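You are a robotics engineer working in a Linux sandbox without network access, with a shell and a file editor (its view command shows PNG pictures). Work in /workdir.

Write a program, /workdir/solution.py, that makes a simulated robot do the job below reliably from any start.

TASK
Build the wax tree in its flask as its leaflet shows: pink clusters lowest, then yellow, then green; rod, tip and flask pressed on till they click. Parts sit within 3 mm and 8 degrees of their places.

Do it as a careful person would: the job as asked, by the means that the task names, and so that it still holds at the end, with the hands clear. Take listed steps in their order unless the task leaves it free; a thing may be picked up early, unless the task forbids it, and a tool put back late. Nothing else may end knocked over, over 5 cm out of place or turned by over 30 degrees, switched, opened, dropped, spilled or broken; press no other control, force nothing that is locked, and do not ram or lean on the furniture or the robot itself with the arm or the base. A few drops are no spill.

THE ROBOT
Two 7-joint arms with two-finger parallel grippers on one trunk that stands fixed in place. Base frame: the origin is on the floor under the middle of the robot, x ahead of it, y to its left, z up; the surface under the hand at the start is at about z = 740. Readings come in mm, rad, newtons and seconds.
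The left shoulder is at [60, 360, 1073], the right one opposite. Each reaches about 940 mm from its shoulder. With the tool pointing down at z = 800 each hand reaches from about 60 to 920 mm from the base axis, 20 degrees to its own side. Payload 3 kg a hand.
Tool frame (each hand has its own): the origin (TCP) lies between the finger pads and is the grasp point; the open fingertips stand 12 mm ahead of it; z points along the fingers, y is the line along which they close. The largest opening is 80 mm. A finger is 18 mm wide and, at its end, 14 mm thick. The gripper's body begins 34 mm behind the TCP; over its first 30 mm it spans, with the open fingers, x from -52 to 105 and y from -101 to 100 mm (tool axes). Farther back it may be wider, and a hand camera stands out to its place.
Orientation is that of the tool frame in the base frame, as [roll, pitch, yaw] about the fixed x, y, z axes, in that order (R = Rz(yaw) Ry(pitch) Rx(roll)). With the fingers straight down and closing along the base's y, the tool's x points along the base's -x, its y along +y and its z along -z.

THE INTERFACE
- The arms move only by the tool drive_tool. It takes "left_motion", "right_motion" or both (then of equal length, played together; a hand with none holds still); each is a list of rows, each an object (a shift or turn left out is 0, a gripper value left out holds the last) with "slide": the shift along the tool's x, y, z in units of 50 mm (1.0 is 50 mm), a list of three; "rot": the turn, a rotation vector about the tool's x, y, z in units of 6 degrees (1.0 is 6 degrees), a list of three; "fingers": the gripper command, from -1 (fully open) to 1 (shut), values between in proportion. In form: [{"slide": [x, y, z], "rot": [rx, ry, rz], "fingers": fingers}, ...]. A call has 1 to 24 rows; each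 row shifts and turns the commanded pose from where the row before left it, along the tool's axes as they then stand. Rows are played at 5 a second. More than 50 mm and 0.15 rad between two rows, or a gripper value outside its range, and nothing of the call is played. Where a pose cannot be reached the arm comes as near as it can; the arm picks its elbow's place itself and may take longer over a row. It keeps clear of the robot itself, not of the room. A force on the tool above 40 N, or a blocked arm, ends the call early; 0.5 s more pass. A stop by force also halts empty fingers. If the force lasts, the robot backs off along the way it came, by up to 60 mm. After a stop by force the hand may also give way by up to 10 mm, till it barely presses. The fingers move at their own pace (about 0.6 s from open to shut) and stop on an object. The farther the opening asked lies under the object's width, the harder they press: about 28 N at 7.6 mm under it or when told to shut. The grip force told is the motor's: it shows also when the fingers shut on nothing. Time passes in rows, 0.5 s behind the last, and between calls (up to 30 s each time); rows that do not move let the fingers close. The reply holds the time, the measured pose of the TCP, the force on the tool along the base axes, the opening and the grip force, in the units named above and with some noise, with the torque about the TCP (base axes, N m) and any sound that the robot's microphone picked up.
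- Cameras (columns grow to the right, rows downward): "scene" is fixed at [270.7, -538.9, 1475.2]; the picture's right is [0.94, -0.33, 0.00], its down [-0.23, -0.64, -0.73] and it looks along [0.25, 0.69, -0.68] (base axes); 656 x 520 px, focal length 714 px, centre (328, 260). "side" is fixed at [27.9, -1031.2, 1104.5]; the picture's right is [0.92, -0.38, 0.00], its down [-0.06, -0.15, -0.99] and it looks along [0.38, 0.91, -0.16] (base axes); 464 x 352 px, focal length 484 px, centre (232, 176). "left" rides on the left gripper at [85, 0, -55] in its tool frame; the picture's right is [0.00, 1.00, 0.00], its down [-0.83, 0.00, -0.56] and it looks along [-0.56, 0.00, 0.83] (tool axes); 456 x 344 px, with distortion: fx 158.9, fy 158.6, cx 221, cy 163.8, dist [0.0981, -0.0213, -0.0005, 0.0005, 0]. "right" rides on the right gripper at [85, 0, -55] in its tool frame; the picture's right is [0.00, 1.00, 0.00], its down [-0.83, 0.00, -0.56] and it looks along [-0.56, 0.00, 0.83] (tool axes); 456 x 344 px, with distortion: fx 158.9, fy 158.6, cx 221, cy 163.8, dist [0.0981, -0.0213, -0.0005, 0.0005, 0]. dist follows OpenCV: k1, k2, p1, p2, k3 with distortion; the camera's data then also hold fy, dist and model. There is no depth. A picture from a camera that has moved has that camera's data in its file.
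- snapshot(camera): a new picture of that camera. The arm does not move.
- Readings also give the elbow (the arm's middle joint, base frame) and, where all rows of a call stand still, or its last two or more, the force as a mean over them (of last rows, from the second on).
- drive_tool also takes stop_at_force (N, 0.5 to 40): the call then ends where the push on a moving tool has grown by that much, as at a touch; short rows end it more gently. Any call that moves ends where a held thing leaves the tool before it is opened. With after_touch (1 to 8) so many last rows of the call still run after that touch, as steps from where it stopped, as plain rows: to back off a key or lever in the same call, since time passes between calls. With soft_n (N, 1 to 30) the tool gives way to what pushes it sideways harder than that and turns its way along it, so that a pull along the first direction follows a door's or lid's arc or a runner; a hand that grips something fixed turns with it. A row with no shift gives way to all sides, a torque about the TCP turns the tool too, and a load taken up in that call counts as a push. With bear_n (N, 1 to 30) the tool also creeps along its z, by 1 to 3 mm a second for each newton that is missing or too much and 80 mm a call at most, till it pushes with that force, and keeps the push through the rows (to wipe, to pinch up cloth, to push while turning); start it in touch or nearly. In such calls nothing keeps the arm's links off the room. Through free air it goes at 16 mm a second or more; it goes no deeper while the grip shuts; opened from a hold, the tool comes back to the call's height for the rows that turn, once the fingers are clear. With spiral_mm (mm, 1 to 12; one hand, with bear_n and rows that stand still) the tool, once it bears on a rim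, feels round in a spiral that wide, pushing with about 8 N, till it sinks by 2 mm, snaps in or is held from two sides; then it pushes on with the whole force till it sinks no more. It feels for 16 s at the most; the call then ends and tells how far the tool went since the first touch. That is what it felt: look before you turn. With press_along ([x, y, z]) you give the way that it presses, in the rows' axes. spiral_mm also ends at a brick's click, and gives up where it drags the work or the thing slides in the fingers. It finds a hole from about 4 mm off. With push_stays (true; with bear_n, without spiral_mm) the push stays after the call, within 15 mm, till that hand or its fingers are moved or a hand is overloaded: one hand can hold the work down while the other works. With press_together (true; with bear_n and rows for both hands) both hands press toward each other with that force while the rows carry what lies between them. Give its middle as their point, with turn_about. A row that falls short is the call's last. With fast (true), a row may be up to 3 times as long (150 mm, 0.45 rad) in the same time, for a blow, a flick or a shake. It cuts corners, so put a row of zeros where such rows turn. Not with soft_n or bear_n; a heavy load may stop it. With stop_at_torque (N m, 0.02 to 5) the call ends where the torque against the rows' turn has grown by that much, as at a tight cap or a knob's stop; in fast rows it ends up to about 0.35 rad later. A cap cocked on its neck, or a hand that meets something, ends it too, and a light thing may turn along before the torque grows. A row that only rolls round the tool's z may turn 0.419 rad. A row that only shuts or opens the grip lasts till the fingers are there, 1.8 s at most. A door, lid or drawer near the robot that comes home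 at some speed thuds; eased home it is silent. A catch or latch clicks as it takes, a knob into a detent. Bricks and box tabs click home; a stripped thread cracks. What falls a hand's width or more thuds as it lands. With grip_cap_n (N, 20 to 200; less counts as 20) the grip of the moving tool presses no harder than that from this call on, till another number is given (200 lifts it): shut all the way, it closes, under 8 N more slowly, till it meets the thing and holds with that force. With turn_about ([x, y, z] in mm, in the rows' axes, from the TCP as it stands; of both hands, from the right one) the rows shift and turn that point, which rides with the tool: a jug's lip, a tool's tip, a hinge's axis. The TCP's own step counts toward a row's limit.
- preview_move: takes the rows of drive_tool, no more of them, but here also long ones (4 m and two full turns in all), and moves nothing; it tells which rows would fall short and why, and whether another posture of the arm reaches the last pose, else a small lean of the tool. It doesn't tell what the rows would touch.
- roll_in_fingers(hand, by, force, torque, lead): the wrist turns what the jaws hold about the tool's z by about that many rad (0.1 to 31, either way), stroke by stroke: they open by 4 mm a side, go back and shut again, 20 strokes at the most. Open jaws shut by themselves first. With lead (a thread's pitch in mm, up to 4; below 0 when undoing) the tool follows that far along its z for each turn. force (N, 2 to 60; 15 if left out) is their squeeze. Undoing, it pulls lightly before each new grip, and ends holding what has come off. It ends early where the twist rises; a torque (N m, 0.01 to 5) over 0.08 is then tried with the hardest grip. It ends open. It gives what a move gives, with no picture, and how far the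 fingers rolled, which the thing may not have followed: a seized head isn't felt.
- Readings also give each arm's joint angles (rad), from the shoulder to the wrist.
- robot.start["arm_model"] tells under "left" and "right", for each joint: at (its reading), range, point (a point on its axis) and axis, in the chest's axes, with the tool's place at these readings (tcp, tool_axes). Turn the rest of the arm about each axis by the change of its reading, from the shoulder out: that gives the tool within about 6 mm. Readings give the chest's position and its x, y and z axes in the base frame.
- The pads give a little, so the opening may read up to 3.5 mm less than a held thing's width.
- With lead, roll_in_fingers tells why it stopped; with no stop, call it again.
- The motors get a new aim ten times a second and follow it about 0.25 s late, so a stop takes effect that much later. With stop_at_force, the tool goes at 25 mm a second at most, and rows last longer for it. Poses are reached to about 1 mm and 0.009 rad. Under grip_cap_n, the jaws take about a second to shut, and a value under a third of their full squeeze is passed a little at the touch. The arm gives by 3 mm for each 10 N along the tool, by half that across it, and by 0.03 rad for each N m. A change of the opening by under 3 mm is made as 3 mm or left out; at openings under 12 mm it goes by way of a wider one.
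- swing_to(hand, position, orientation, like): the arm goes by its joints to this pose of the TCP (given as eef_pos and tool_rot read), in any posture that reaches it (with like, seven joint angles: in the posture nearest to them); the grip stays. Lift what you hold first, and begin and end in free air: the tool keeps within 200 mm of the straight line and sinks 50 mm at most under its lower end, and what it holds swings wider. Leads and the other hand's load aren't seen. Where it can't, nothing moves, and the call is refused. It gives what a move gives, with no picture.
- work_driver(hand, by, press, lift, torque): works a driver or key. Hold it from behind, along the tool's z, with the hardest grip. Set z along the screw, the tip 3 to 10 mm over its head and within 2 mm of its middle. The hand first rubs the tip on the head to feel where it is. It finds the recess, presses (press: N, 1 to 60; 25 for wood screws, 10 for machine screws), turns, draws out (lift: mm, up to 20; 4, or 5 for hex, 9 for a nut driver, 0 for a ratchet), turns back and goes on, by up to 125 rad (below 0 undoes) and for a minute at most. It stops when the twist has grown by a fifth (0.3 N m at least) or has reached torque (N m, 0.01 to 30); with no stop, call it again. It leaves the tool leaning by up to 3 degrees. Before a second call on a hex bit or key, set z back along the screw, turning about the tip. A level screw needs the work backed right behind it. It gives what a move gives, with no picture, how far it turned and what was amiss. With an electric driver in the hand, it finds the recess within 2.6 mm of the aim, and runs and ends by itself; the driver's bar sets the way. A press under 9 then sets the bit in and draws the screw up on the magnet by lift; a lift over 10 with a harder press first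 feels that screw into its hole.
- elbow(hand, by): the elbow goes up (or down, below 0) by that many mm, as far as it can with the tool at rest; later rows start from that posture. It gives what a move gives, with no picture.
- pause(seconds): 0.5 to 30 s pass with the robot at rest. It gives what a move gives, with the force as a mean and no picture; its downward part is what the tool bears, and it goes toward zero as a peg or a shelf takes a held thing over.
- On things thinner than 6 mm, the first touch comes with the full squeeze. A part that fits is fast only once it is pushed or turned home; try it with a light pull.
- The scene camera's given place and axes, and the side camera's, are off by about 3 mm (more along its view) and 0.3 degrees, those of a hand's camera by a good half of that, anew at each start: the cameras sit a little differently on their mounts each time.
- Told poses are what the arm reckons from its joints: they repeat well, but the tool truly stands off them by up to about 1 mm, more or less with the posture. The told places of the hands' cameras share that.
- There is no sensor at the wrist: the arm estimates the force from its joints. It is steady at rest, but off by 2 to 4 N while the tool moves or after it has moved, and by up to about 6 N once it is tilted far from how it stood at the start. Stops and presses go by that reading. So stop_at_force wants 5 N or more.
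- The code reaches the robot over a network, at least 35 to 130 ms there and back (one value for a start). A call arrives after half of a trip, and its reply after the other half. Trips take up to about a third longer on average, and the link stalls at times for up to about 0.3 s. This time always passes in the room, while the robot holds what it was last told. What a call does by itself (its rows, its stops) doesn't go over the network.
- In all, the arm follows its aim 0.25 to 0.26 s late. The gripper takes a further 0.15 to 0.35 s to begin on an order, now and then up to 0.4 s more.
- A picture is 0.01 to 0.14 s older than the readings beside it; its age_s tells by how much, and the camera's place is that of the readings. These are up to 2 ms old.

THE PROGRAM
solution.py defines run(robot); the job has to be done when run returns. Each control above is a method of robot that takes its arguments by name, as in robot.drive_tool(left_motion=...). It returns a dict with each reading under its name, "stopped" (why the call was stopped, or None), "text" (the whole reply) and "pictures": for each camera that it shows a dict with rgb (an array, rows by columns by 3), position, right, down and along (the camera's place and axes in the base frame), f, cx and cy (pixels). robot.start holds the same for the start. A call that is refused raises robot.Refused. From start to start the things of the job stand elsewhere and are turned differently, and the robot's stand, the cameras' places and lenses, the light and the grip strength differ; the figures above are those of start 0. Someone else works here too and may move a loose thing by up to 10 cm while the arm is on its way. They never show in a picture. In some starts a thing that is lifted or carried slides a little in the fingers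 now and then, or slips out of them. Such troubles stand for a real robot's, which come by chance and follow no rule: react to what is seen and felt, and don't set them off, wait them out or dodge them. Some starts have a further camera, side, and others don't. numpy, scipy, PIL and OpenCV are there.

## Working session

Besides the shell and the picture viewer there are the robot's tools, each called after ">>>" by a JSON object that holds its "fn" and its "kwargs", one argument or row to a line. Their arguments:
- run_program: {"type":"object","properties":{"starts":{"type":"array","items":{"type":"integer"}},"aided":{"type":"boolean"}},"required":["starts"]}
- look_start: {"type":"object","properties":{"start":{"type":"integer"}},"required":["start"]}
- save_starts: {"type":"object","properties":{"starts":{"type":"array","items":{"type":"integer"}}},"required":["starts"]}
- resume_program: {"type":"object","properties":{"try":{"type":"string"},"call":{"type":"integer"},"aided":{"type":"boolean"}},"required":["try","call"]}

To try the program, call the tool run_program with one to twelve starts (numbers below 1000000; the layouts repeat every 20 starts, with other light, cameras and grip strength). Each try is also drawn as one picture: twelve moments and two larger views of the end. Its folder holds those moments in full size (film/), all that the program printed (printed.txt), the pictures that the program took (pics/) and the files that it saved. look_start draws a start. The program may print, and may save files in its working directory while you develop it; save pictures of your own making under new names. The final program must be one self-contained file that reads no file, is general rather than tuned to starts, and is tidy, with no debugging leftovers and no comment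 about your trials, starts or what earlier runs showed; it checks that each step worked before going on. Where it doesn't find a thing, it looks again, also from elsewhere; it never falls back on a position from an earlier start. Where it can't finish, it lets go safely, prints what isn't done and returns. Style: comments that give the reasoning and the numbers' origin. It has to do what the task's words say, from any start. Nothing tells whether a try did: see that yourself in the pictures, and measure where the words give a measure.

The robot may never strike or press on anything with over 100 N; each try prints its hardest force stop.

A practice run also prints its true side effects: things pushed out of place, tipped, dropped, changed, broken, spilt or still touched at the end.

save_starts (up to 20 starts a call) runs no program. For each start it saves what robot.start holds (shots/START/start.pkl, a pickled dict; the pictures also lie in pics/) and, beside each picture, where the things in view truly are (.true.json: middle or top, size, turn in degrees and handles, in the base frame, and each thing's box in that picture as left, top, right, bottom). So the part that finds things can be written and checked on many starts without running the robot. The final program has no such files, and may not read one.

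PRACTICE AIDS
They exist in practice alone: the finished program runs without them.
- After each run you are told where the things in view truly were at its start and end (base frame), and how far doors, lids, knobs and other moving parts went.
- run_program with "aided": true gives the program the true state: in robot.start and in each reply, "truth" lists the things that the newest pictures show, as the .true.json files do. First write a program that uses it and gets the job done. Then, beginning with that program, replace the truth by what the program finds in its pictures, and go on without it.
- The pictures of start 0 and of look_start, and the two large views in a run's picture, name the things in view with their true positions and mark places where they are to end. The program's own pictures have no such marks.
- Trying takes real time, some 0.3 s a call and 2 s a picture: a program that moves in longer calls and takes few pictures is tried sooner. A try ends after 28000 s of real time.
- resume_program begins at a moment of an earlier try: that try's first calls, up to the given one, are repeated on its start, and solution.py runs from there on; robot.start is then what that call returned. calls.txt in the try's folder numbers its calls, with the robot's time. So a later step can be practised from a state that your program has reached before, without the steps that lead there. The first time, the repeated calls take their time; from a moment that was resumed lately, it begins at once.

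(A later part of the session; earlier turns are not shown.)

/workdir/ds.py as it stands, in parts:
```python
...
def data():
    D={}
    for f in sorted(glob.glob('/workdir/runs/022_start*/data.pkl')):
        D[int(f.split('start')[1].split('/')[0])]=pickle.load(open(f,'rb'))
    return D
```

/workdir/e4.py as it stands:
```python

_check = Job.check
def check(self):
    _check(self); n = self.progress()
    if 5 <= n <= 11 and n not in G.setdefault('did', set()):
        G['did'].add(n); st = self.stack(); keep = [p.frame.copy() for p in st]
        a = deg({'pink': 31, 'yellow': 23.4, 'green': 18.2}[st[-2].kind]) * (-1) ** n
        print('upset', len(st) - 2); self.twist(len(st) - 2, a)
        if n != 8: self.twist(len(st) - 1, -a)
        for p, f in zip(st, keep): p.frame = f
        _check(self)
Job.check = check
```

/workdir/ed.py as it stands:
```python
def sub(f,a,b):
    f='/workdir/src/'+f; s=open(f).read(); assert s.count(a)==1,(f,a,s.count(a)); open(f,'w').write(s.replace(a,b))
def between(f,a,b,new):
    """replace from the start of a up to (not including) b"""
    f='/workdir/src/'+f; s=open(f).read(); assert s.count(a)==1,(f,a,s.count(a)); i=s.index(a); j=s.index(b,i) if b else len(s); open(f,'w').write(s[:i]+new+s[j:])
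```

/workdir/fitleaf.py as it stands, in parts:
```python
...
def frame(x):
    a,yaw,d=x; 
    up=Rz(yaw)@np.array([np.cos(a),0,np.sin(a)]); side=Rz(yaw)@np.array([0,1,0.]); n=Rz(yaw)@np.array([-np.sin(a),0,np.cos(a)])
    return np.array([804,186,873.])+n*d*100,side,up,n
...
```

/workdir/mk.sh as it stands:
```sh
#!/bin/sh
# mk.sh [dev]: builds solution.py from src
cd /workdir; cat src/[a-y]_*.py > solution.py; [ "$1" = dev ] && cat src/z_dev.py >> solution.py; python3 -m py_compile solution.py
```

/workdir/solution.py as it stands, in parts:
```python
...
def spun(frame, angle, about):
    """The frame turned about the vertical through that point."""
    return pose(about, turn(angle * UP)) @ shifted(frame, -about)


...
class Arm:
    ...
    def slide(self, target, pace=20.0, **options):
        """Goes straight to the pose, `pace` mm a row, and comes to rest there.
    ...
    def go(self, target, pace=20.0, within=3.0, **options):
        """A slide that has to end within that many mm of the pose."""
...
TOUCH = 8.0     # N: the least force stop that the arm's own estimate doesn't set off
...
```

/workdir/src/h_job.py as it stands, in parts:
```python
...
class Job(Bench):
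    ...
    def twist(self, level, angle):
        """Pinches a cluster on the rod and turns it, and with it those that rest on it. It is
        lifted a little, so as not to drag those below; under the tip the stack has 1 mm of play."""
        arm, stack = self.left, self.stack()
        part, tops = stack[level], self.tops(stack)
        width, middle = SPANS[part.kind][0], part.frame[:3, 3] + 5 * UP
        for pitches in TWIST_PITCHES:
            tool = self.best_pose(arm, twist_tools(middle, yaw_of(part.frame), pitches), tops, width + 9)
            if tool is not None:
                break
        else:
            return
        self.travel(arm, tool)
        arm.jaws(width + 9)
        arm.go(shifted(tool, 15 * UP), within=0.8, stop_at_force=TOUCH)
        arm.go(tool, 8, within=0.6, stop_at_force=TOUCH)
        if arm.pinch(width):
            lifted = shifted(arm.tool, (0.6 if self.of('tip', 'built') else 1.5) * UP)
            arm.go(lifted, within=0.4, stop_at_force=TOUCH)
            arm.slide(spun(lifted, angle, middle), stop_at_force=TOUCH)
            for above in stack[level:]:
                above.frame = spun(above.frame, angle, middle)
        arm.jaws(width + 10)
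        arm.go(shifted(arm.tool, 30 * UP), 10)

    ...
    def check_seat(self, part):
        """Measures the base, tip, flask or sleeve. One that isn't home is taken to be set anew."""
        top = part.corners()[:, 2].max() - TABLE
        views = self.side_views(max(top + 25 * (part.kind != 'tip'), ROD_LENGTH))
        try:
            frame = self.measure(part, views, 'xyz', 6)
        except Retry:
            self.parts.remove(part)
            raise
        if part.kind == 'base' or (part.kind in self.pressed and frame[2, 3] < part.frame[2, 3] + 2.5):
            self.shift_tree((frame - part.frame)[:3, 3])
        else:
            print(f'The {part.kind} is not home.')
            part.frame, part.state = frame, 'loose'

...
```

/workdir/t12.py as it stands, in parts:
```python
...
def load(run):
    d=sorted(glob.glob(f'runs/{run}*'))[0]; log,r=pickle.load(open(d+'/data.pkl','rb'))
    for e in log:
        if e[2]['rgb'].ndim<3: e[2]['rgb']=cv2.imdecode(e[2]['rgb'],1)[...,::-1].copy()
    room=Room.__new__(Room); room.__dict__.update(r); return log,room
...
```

```bash
cd /workdir; python3 - <<'EOF'
from ed import *
sub('h_job.py','''            arm.go(lifted, within=0.4, stop_at_force=TOUCH)
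            arm.slide(spun(lifted, angle, middle), stop_at_force=TOUCH)
''','''            for aim in (lifted, lifted, spun(lifted, angle, middle)):
                arm.slide(aim, stop_at_force=TOUCH)
''')
EOF
./mk.sh dev; cat e4.py >> solution.py; grep -n "Step 12\|left the" runs/04[4-6]_*/log.txt | cut -c1-190 | head -50
```

```text
runs/044_start29/log.txt:14:[77 122s] STOP swing_to ft hand): the held thing left the tool [554.6, 173.2, 994.9] [-2.7, 5.9, 2.1] 
runs/044_start29/log.txt:16:Step 2 (rod): stopped (left hand): the held thing left the tool; the commanded pose is now the measured one.
runs/044_start29/log.txt:165:[683 1091s] STOP drive_tool row 4 (left hand): the held thing left the tool [355.5, -93.4, 814.2] [-0.8, 3.1, 26.5] 
runs/044_start29/log.txt:166:Step 12 (flask): stopped in row 4 (left hand): the held thing left the tool; the commanded pose is now the measured one.
runs/044_start29/log.txt:175:[747 1179s] STOP drive_tool row 4 (left hand): the held thing left the tool [418.1, -53.8, 856.4] [-1.4, 0.8, -0.4] 
runs/044_start29/log.txt:177:Step 12 (flask): stopped in row 4 (left hand): the held thing left the tool; the commanded pose is now the measured one.
runs/044_start41/log.txt:145:[563 811s] STOP drive_tool row 4 (left hand): the held thing left the tool [569.8, 53.9, 844.7] [-1.3, -2.1, 0.1] 
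runs/044_start41/log.txt:146:Step 12 (flask): stopped in row 4 (left hand): the held thing left the tool; the commanded pose is now the measured one.
runs/044_start43/log.txt:17:[81 129s] STOP drive_tool row 6 (left hand): the held thing left the tool [469.4, 351.2, 885.7] [0.0, -0.5, 0.9] 
runs/044_start43/log.txt:18:Step 2 (rod): stopped in row 6 (left hand): the held thing left the tool; the commanded pose is now the measured one.
runs/044_start72/log.txt:6:[45 66s] STOP drive_tool row 4 (left hand): the held thing left the tool [624.0, 96.9, 889.9] [-0.4, -0.7, -0.1] 
runs/044_start72/log.txt:7:Step 1 (base): stopped in row 4 (left hand): the held thing left the tool; the commanded pose is now the measured one.
runs/045_start204/log.txt:6:[43 67s] STOP drive_tool row 6 (left hand): the held thing left the tool [721.6, 251.7, 922.1] [0.1, 0.9, 0.5] 
runs/045_start204/log.txt:8:Step 1 (base): stopped in row 6 (left hand): the held thing left the tool; the commanded pose is now the measured one.
runs/045_start208/log.txt:121:[495 746s] STOP drive_tool row 1 (left hand): the held thing left the tool [648.8, 131.5, 759.8] [-2.1, 0.1, 1.4] 
runs/045_start211/log.txt:18:[80 124s] STOP drive_tool row 2 (left hand): the held thing left the tool [328.6, -88.6, 952.5] [0.3, 2.0, 0.4] 
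runs/045_start211/log.txt:20:Step 2 (rod): stopped in row 2 (left hand): the held thing left the tool; the commanded pose is now the measured one.
runs/045_start211/log.txt:164:[639 995s] STOP swing_to ft hand): the held thing left the tool [429.8, -8.4, 923.8] [-2.5, -2.6, 2.2] 
runs/045_start211/log.txt:166:Step 11 (tip): stopped (left hand): the held thing left the tool; the commanded pose is now the measured one.
runs/045_start211/log.txt:194:[804 1232s] STOP drive_tool row 4 (left hand): the held thing left the tool [638.0, 176.9, 887.4] [0.6, 0.0, 0.9] 
runs/045_start211/log.txt:195:Step 12 (flask): stopped in row 4 (left hand): the held thing left the tool; the commanded pose is now the measured one.
runs/045_start219/log.txt:17:[82 124s] STOP drive_tool row 6 (left hand): the held thing left the tool [650.3, 329.1, 880.3] [0.0, 0.4, 0.9] 
runs/045_start219/log.txt:18:Step 2 (rod): stopped in row 6 (left hand): the held thing left the tool; the commanded pose is now the measured one.
runs/045_start219/log.txt:157:[622 920s] STOP drive_tool row 4 (left hand): the held thing left the tool [615.9, 114.7, 859.9] [-0.7, 0.3, 2.4] 
runs/045_start219/log.txt:158:Step 12 (flask): stopped in row 4 (left hand): the held thing left the tool; the commanded pose is now the measured one.
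runs/045_start219/log.txt:167:[684 1000s] STOP drive_tool row 4 (left hand): the held thing left the tool [637.8, 139.9, 962.6] [0.7, -1.1, 1.9] 
runs/045_start219/log.txt:168:Step 12 (flask): stopped in row 4 (left hand): the held thing left the tool; the commanded pose is now the measured one.
runs/046_start208/log.txt:220:Step 12 (flask): the left hand stays 5 mm short of its aim.
runs/046_start208/log.txt:237:Step 12 (flask): the left hand stays 8 mm short of its aim.
runs/046_start211/log.txt:255:Step 12 (flask): stopped in row 9 (left hand): the force on the tool changed by as much as was asked; the commanded pose now lies on the row's line, as far alon
```

>>> {"fn": "run_program", "kwargs": {
  "starts": [308,311],
  "aided": true
}}

```text
start 308: the program ran to its end; ended at 2388 s after 1552 calls; force stops 0; side effects: none; picture: runs/047_start308/film.png
truly, at the start (base frame, mm): sprue base middle [511.0, -74.0, 748.0], turned -82.0 degrees; bead cluster middle [290.0, 242.0, 746.0], turned 103.0 degrees; bead cluster middle [563.0, 142.0, 746.0], turned 57.0 degrees; disc cluster middle [457.0, 246.0, 746.0], turned -36.0 degrees; disc cluster middle [544.0, 401.0, 746.0], turned -165.0 degrees; earring cluster middle [627.0, 35.0, 746.0], turned -153.0 degrees; earring cluster middle [650.0, 132.0, 746.0], turned 9.0 degrees; earring cluster middle [382.0, 222.0, 746.0], turned -128.0 degrees; earring cluster middle [576.0, 311.0, 746.0], turned -64.0 degrees; flask sleeve middle [461.0, 165.0, 757.0], turned 3.0 degrees; sprue rod middle [555.0, 20.0, 805.0], turned -90.0 degrees; wax tip middle [583.0, -113.0, 747.0], turned 41.0 degrees; casting flask middle [336.0, -111.0, 770.0], turned -162.0 degrees; hatch panel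 middle [540.0, -263.0, 786.0], turned 180.0 degrees; barrel panel middle [540.0, -305.0, 786.0], turned 0.0 degrees; barrel panel middle [540.0, -343.0, 786.0], turned 0.0 degrees
truly, at the end (base frame, mm): sprue base middle [330.0, 68.0, 748.0], turned -81.0 degrees; bead cluster middle [330.0, 67.0, 776.0], turned -120.0 degrees; bead cluster middle [330.0, 67.0, 766.0], turned -30.0 degrees; disc cluster middle [330.0, 67.0, 787.0], turned 150.0 degrees; earring cluster middle [331.0, 68.0, 832.0], turned 149.0 degrees; earring cluster middle [330.0, 67.0, 843.0], turned -121.0 degrees; earring cluster middle [330.0, 68.0, 821.0], turned 60.0 degrees; flask sleeve middle [331.0, 68.0, 877.0], turned 1.0 degrees; sprue rod middle [330.0, 68.0, 802.0], turned -90.0 degrees; wax tip middle [330.0, 68.0, 857.0], turned 42.0 degrees; casting flask middle [330.0, 68.0, 809.0], turned 15.0 degrees; bearing bush middle [308.0, -425.0, 748.0], turned -90.0 degrees; contact ring middle [365.0, -454.0, 746.0], turned -90.0 degrees; shaft spacer middle [375.0, -398.0, 751.0], turned -90.0 degrees; barrel cage middle [490.0, -480.0, 816.0], turned -90.0 degrees; end plate middle [408.0, -280.0, 753.0], turned -90.0 degrees
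upset 1
upset 2
upset 3
upset 4
upset 5
upset 6
upset 6
Step 12 (flask): the left hand stays 5 mm short of its aim.
Step 12 (flask): the left hand stays 7 mm short of its aim.
The tree stands in its flask.
yaws [0, 0, 0, -1, 0, 0, -1, -1] tilts [0, 0, 0, 0, 0, 0, 0, 0]
rod z746 t0 d0 tip z849 t0 d0 flask z746 t180 d0 sleeve z860 t0 d1
[1552 2388s] cpu 27

start 311: the program ran to its end; ended at 2296 s after 1515 calls; force stops 0; side effects: none; picture: runs/047_start311/film.png
truly, at the start (base frame, mm): sprue base middle [531.0, 119.0, 748.0], turned -96.0 degrees; bead cluster middle [384.0, 354.0, 746.0], turned 180.0 degrees; bead cluster middle [329.0, 227.0, 746.0], turned -106.0 degrees; disc cluster middle [448.0, 121.0, 746.0], turned 143.0 degrees; disc cluster middle [653.0, 9.0, 746.0], turned -169.0 degrees; earring cluster middle [480.0, -1.0, 746.0], turned 68.0 degrees; earring cluster middle [342.0, 149.0, 746.0], turned -75.0 degrees; earring cluster middle [306.0, 317.0, 746.0], turned 144.0 degrees; earring cluster middle [418.0, 247.0, 746.0], turned 52.0 degrees; flask sleeve middle [636.0, -136.0, 757.0], turned -105.0 degrees; sprue rod middle [555.0, 20.0, 805.0], turned -90.0 degrees; wax tip middle [554.0, 205.0, 747.0], turned -162.0 degrees; casting flask middle [638.0, 179.0, 770.0], turned 65.0 degrees; hatch panel middle [540.0, -263.0, 786.0], turned 180.0 degrees; barrel panel middle [540.0, -305.0, 786.0], turned 0.0 degrees; end plate middle [408.0, -280.0, 753.0], turned -90.0 degrees
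truly, at the end (base frame, mm): sprue base middle [331.0, -91.0, 748.0], turned -112.0 degrees; bead cluster middle [331.0, -91.0, 776.0], turned 45.0 degrees; bead cluster middle [331.0, -91.0, 766.0], turned 134.0 degrees; disc cluster middle [331.0, -91.0, 787.0], turned -45.0 degrees; disc cluster middle [331.0, -91.0, 798.0], turned 45.0 degrees; earring cluster middle [331.0, -91.0, 810.0], turned -43.0 degrees; earring cluster middle [331.0, -91.0, 832.0], turned 135.0 degrees; earring cluster middle [331.0, -91.0, 843.0], turned -135.0 degrees; earring cluster middle [331.0, -91.0, 821.0], turned -135.0 degrees; flask sleeve middle [331.0, -91.0, 877.0], turned -107.0 degrees; sprue rod middle [331.0, -91.0, 802.0], turned -91.0 degrees; wax tip middle [331.0, -91.0, 858.0], turned -162.0 degrees; casting flask middle [331.0, -91.0, 809.0], turned -166.0 degrees; end plate middle [408.0, -280.0, 753.0], turned -90.0 degrees; hatch panel middle [540.0, -263.0, 786.0], turned 180.0 degrees; barrel panel middle [540.0, -305.0, 786.0], turned 0.0 degrees
upset 1
upset 2
upset 3
upset 4
upset 5
upset 6
upset 6
The tree stands in its flask.
yaws [0, 1, 1, 1, 3, 1, 1, 1] tilts [0, 0, 0, 0, 0, 0, 0, 0]
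rod z746 t0 d0 tip z850 t0 d0 flask z746 t0 d0 sleeve z860 t0 d0
[1515 2296s] cpu 23
```

```bash
cd /workdir; grep -n "TURNS\|TWIST\|upset\|tip\|heard\|PUSH" runs/047_start311/log.txt | cut -c1-170 | tail -48; python3 - <<'EOF'
import pickle
for s in (308,311):
    log,_=pickle.load(open(f'runs/047_start{s}/data.pkl','rb'))
    last=None
    for e in log:
        for t in e[7]:
            if t['name']=='wax tip':
                cur=(tuple(t['centre']),tuple(t['foot_top_z']),t['yaw'])
                if cur!=last: print(s,e[0],cur)
                last=cur
EOF
```

```text
149:[810 1264s] TWIST 4 -18.0
151:[844 1316s] TURNS True [0. 1. 0. 0. 1. 1.] err [ 1.  1. -1.  0. -0. -0.] match 0.77 far 0.60 without 0.19 shift [ 0.  -0.5]
163:[885 1380s] TURNS True [0. 1. 0. 0. 1. 1. 8.] err [ 1.  1. -1.  0. -0. -0. -0.] match 0.79 far 0.60 without 0.11 shift [ 0.5 -0.5]
164:[885 1380s] TWIST 6 -7.0
166:[919 1427s] TURNS True [0. 1. 0. 0. 1. 1. 1.] err [ 1.  1. -1.  0. -0. -0. -0.] match 0.81 far 0.62 without 0.30 shift [ 0.  -0.5]
167:upset 5
168:[919 1427s] TWIST 5 -18.0
169:[939 1454s] TWIST 6 18.0
171:[973 1503s] TURNS True [  0.   1.   0.   0.   1. -17.   1.] err [ 1.  1. -1.  0. -0. -0.  1.] match 0.83 far 0.67 without 0.22 shift [ 0.  -0.5]
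172:[973 1503s] TWIST 5 18.0
174:[1005 1549s] TURNS True [ 0.  1.  0. -1.  1.  1. 18.] err [ 1.  1. -1. -1. -0. -0.  0.] match 0.85 far 0.67 without 0.36 shift [ 0.5 -0.5]
175:[1005 1549s] TWIST 6 -18.0
177:[1036 1599s] TURNS True [ 0.  1.  0. -1.  1.  1.  0.] err [ 1.  1. -1. -1. -0. -0.  0.] match 0.81 far 0.63 without 0.31 shift [ 0.5 -1. ]
195:[1102 1700s] TURNS True [ 0.  1.  0. -1.  1.  1.  0. -4.] err [ 1.  1. -1. -1. -0. -0.  0.  0.] match 0.82 far 0.68 without 0.24 shift [0.5 0. ]
196:[1102 1700s] TWIST 7 4.0
198:[1136 1745s] TURNS True [ 0.  1.  0. -1.  1.  1.  0. -1.] err [ 1.  1. -1. -2. -0. -0.  0.  0.] match 0.82 far 0.66 without 0.35 shift [0. 0.]
199:upset 6
200:[1136 1745s] TWIST 6 18.0
201:[1149 1763s] TWIST 7 -18.0
203:[1182 1808s] TURNS True [ 0.  1.  0. -1.  1.  1. 18. -1.] err [ 1.  1. -1. -2. -0. -0.  0.  0.] match 0.84 far 0.68 without 0.26 shift [0. 0.]
204:[1182 1808s] TWIST 6 -18.0
206:[1213 1857s] TURNS True [  0.   1.   0.  -1.   1.   1.  -1. -18.] err [ 1.  1. -1. -2. -0. -0.  0.  0.] match 0.83 far 0.67 without 0.40 shift [ 0.5 -0.5]
207:[1213 1857s] TWIST 7 18.0
209:[1247 1902s] TURNS True [ 0.  1.  0. -1.  1.  1. -1.  0.] err [ 1.  1. -1. -2. -0. -0.  0.  0.] match 0.81 far 0.64 without 0.33 shift [0. 0.]
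210:[1247 1902s] PICK left tip [553.8 204.8 746.1] cost 0 w 16.6 z [0.0, 0.0, -1.0]
211:[1251 1907s]   meas tip loose xy ov 0.98 d [-0.1  0.3  0. ] rot [0. 0. 0.] err -0.4 0.0 0.0 yaw 0.0 tilt 0
212:[1256 1919s]   meas tip loose xyz ov 0.98 d [0.2 0.1 0.1] rot [0. 0. 0.] err -0.2 0.1 0.1 yaw 0.0 tilt 0
214:[1264 1929s]   INHAND tip [ 0.1  0.5 -1.2] tilt 0 16.2 29.4
215:[1264 1929s]   meas tip loose xy ov 0.98 d [ 0.4 -0.4  0. ] rot [0. 0. 0.] err 0.2 -0.8 -0.4 yaw 0.0 tilt 0
218:[1266 1934s] heard: snap
219:[1266 1934s] PUSH True calls 0 [329.9 -91.4 866.7]
220:[1266 1934s] RELEASE tip built tcp [329.9 -91.4 866.7] grip 16.2 28.9
221:[1280 1953s]   meas tip built xyz ov 0.96 d [ 0.4 -0.3  1.8] rot [0. 0. 0.] err -0.6 -0.4 0.8 yaw 0.0 tilt 0
222:[1286 1961s] TURNS True [ 0.  1.  0. -1.  1.  1.  0.  2.] err [ 1.  1. -1. -2. -1.  1.  0.  0.] match 0.79 far 0.65 without 0.32 shift [0. 0.]
223:upset 6
224:[1286 1961s] TWIST 6 -18.0
225:[1302 1983s] TWIST 7 18.0
226:[1327 2017s]   meas tip built xyz ov 0.96 d [0.  0.2 1.7] rot [0. 0. 0.] err -0.6 -0.2 0.7 yaw 0.0 tilt 0
227:[1333 2025s] TURNS True [  0.   1.   0.  -1.   1.   1. -18.   2.] err [ 1.  1. -1. -2. -1.  1.  0.  0.] match 0.80 far 0.63 without 0.28 shift [0. 0.]
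228:[1333 2025s] TWIST 6 18.0
229:[1358 2059s]   meas tip built xyz ov 0.96 d [-0.2 -0.3  1.9] rot [0. 0. 0.] err -0.8 -0.5 0.9 yaw 0.0 tilt 0
230:[1364 2067s] TURNS True [ 0.  1.  0. -1.  1.  1.  0. 20.] err [ 1.  1. -1. -2. -1.  1.  0.  0.] match 0.82 far 0.66 without 0.39 shift [ 0. -1.]
231:[1364 2067s] TWIST 7 -20.0
232:[1390 2102s]   meas tip built xyz ov 0.96 d [0.2 0.1 1.7] rot [0. 0. 0.] err -0.6 -0.4 0.7 yaw 0.0 tilt 0
233:[1396 2110s] TURNS True [ 0.  1.  0. -1.  1.  1.  0.  0.] err [ 1.  1.  0. -1. -1.  1.  0. -1.] match 0.82 far 0.65 without 0.35 shift [0. 0.]
254:[1466 2226s] heard: snap
255:[1466 2226s] PUSH True calls 3 [331.3 -92.2 855.2]
269:rod z746 t0 d0 tip z850 t0 d0 flask z746 t0 d0 sleeve z860 t0 d0
308 5 ((583.0, -113.0, 747.0), (740.0, 755.0), 41.0)
308 1179 ((330.0, 67.0, 908.0), (901.0, 916.0), 41.0)
308 1193 ((330.0, 67.0, 857.0), (849.0, 864.0), 41.0)
308 1489 ((330.0, 68.0, 857.0), (849.0, 864.0), 41.0)
308 1545 ((330.0, 68.0, 857.0), (849.0, 864.0), 42.0)
311 5 ((554.0, 205.0, 747.0), (740.0, 755.0), -162.0)
311 1264 ((331.0, -90.0, 904.0), (897.0, 912.0), -162.0)
311 1274 ((331.0, -91.0, 858.0), (850.0, 865.0), -162.0)
```

```bash
cd /workdir; for k in tip flask sleeve; do echo $k; grep -h "meas $k built xyz" runs/04[2-7]_*/log.txt | python3 -c "
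import sys,re
z=[]
for l in sys.stdin:
    m=re.search(r'ov (\S+) d \[(.*?)\]',l); z.append((float(m.group(2).split()[2]),float(m.group(1))))
print(sorted(a for a,b in z)); print('ov min',sorted(b for a,b in z)[:5])"; done; sed -n 214,245p runs/047_start308/log.txt | cut -c1-170
```

```text
tip
[-0.6, -0.5, 0.2, 0.2, 0.2, 0.4, 0.4, 0.5, 0.5, 0.5, 0.5, 0.6, 0.6, 0.6, 0.6, 0.6, 0.6, 0.6, 0.6, 0.7, 0.7, 0.7, 0.7, 0.7, 0.7, 0.7, 0.7, 0.7, 0.7, 0.7, 0.7, 0.7, 0.7, 0.8, 0.8, 0.8, 0.8, 0.8, 0.8, 0.8, 0.8, 0.9, 0.9, 0.9, 0.9, 1.0, 1.0, 1.1, 1.1, 1.1, 1.2, 1.2, 1.2, 1.2, 1.3, 1.4, 1.4, 1.7, 1.7, 1.7, 1.8, 1.9, 1.9]
ov min [0.92, 0.92, 0.92, 0.92, 0.92]
flask
[-6.7, -4.4, -4.3, -4.3, -3.8, -3.7, -3.4, -3.1, -2.6, -2.3, -2.3, -2.1, -1.9, -0.7, -0.5, -0.4, -0.4, -0.4, -0.3, -0.3, -0.3, -0.3, -0.2, -0.2, -0.1, -0.1, -0.1, -0.0, -0.0, -0.0, 0.0, 0.0, 0.1, 0.1, 0.1, 0.1, 0.2, 0.2, 0.2, 0.3, 0.3, 0.4, 0.5, 1.1]
ov min [0.06, 0.06, 0.06, 0.07, 0.07]
sleeve
[-0.8, -0.7, -0.5, -0.5, -0.5, -0.5, -0.5, -0.4, -0.4, -0.4, -0.4, -0.3, -0.3, -0.3, -0.3, -0.2, -0.2, -0.1, -0.1, -0.1, 0.0, -0.0, 0.1, 0.1, 0.3, 0.3, 0.3, 0.5, 0.7]
ov min [0.9, 0.93, 0.94, 0.94, 0.94]
[1255 1968s] TWIST 6 17.0
[1283 2006s]   meas tip built xyz ov 0.94 d [-0.1 -0.4  0.8] rot [0. 0. 0.] err -0.1 -0.2 0.8 yaw 0.0 tilt 0
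[1289 2014s] TURNS True [ 0. -1. -0. -2. -1. -0. -1. 16.] err [-0. -1. -1. -1. -1. -1.  0.  0.] match 0.83 far 0.69 without 0.42 shift [ 0.  -0.5]
[1289 2014s] TWIST 7 -17.0
[1314 2048s]   meas tip built xyz ov 0.94 d [-0.1  0.1  0.7] rot [0. 0. 0.] err -0.2 -0.1 0.7 yaw 0.0 tilt 0
[1320 2057s] TURNS True [ 0. -1. -0. -2. -1. -0. -1. -1.] err [-0. -1. -1. -1. -1. -1.  0.  0.] match 0.81 far 0.62 without 0.34 shift [0.5 0. ]
[1320 2057s] PICK left flask [ 336.3 -112.   770. ] cost 9 w 60.0 z [0.68, 0.2, -0.71]
Step 12 (flask): the left hand stays 5 mm short of its aim.
[1360 2109s] SURVEY 13 missing [] left 530.0 ceil 881.0 893.0
[1371 2129s]   meas tip built xyz ov 0.94 d [0.  0.1 0.7] rot [0. 0. 0.] err -0.1 -0.0 0.7 yaw 0.0 tilt 0
[1377 2138s] TURNS True [ 0. -1. -0. -2. -1. -0. -1. -1.] err [-0. -1. -1. -1. -1. -1.  0.  0.] match 0.75 far 0.62 without 0.38 shift [ 0. -1.]
[1377 2138s] PICK left flask [ 336.6 -113.   770. ] cost 9 w 60.0 z [0.68, 0.2, -0.71]
Step 12 (flask): the left hand stays 7 mm short of its aim.
[1414 2184s] SURVEY 13 missing [] left 530.0 ceil 881.0 893.0
[1425 2205s]   meas tip built xyz ov 0.94 d [-0.  -0.2  0.7] rot [0. 0. 0.] err -0.2 -0.2 0.7 yaw 0.0 tilt 0
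[1431 2213s] TURNS True [ 0. -1. -0. -2. -1. -0. -1. -1.] err [-0. -1. -1. -1. -1. -1.  0.  0.] match 0.77 far 0.63 without 0.36 shift [ 0. -1.]
[1431 2213s] PICK left flask [ 337.  -114.2  770. ] cost 9 w 60.0 z [0.69, 0.17, -0.71]
[1435 2218s]   meas flask loose xyw ov 0.99 d [-1.4  6.1  0. ] rot [-0.  -0.   2.6] err 0.3 0.1 0.0 yaw 0.0 tilt 90
[1444 2230s]   meas flask loose xyw ov 0.99 d [-0.1  0.1  0. ] rot [-0.  -0.   0.2] err 0.3 -0.0 0.0 yaw 0.0 tilt 90
[1449 2238s]   holds 59.7 34.7
[1456 2248s] STOP drive_tool row 3 (left hand): changed by as much as was asked [427.3, -83.6, 854.5] [-0.6, -4.7, -3.0] 
[1456 2248s] RELEASE flask loose tcp [427.3 -83.6 854.5] grip 59.7 35.4
[1459 2252s] PICK left flask [426.  -83.6 803. ] cost 0 w 60.0 z [0.0, 0.0, -1.0]
[1462 2259s]   meas flask loose xy ov 0.75 d [ 1.4 -0.4  0. ] rot [0. 0. 0.] err 0.4 -1.0 0.0 yaw 0.0 tilt 180
[1467 2266s]   meas flask loose xyz ov 0.71 d [-0.   0.2  0.3] rot [0. 0. 0.] err 0.3 -0.8 0.3 yaw 0.0 tilt 180
[1470 2271s]   holds 59.7 34.7
[1475 2277s]   INHAND flask [ 0.7  0.2 -0.4] tilt 180 59.7 35.2
[1475 2277s]   meas flask loose xy ov 0.46 d [ 0.4 -0.3  0. ] rot [0. 0. 0.] err 0.4 -1.1 -0.4 yaw 0.0 tilt 180
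[1477 2287s] STOP drive_tool row 13 (left hand): changed by as much as was asked [329.8, 66.8, 857.3] [-0.1, -2.6, -2.5] 
[1480 2292s] heard: snap
[1480 2292s] PUSH True calls 3 [330.6  66.7 856.1]
[1480 2292s] RELEASE flask built tcp [330.6  66.7 856.1] grip 59.7 34.6
```

```bash
cd /workdir; grep "meas flask built xyz" runs/04[3-7]_*/log.txt | sed 's/log.txt:\[[0-9 s]*\]//; s/runs.//' | cut -c1-80; python3 - <<'EOF'
from ed import *
sub('h_job.py','frame[2, 3] < part.frame[2, 3] + 2.5)','frame[2, 3] < part.frame[2, 3] + 3)')
EOF
./mk.sh dev; awk 'length>110' src/[a-y]_*.py | wc -l;  awk 'length>100' src/[a-y]_*.py | wc -l
```

```text
044_start20/   meas flask built xyz ov 0.72 d [-0.2 -0.2  0.3] rot [0. 0. 0.] er
044_start27/   meas flask built xyz ov 0.75 d [0.7 0.2 0.1] rot [0. 0. 0.] err 0
044_start29/   meas flask built xyz ov 0.76 d [-0.3 -0.1 -0.1] rot [0. 0. 0.] er
044_start41/   meas flask built xyz ov 0.73 d [ 0.   0.  -0.2] rot [0. 0. 0.] er
044_start43/   meas flask built xyz ov 0.71 d [-1.   0.1  1.1] rot [0. 0. 0.] er
044_start72/   meas flask built xyz ov 0.67 d [ 0.5  1.1 -0.3] rot [0. 0. 0.] er
044_start76/   meas flask built xyz ov 0.66 d [-0.7  0.1 -0.5] rot [0. 0. 0.] er
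044_start77/   meas flask built xyz ov 0.76 d [-1.1 -2.7  0.2] rot [0. 0. 0.] er
045_start202/   meas flask built xyz ov 0.75 d [-1.3 -1.   0.1] rot [0. 0. 0.] e
045_start204/   meas flask built xyz ov 0.78 d [-0.3 -0.4  0.1] rot [0. 0. 0.] e
045_start205/   meas flask built xyz ov 0.73 d [-0.5  0.5  0. ] rot [0. 0. 0.] e
045_start206/   meas flask built xyz ov 0.79 d [0.3 0.1 0.4] rot [0. 0. 0.] err 
045_start210/   meas flask built xyz ov 0.74 d [ 0.4 -0.5 -0.1] rot [0. 0. 0.] e
045_start211/   meas flask built xyz ov 0.66 d [-1.2  0.   0.2] rot [0. 0. 0.] e
045_start213/   meas flask built xyz ov 0.71 d [-1.8 -0.6 -0.3] rot [0. 0. 0.] e
045_start214/   meas flask built xyz ov 0.80 d [-1.5  0.8 -0.3] rot [0. 0. 0.] e
045_start215/   meas flask built xyz ov 0.77 d [-0.6  0.2  0.1] rot [0. 0. 0.] e
045_start218/   meas flask built xyz ov 0.73 d [-0.5 -0.9  0.3] rot [0. 0. 0.] e
045_start219/   meas flask built xyz ov 0.77 d [-2.7  0.6 -0.3] rot [0. 0. 0.] e
046_start208/   meas flask built xyz ov 0.79 d [-0.4 -0.4  0. ] rot [0. 0. 0.] e
046_start211/   meas flask built xyz ov 0.67 d [-0.3 -0.2  0.5] rot [0. 0. 0.] e
047_start308/   meas flask built xyz ov 0.75 d [ 0.6  0.5 -0.2] rot [0. 0. 0.] e
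047_start311/   meas flask built xyz ov 0.73 d [0.  0.  0.2] rot [0. 0. 0.] err 
6
53
```

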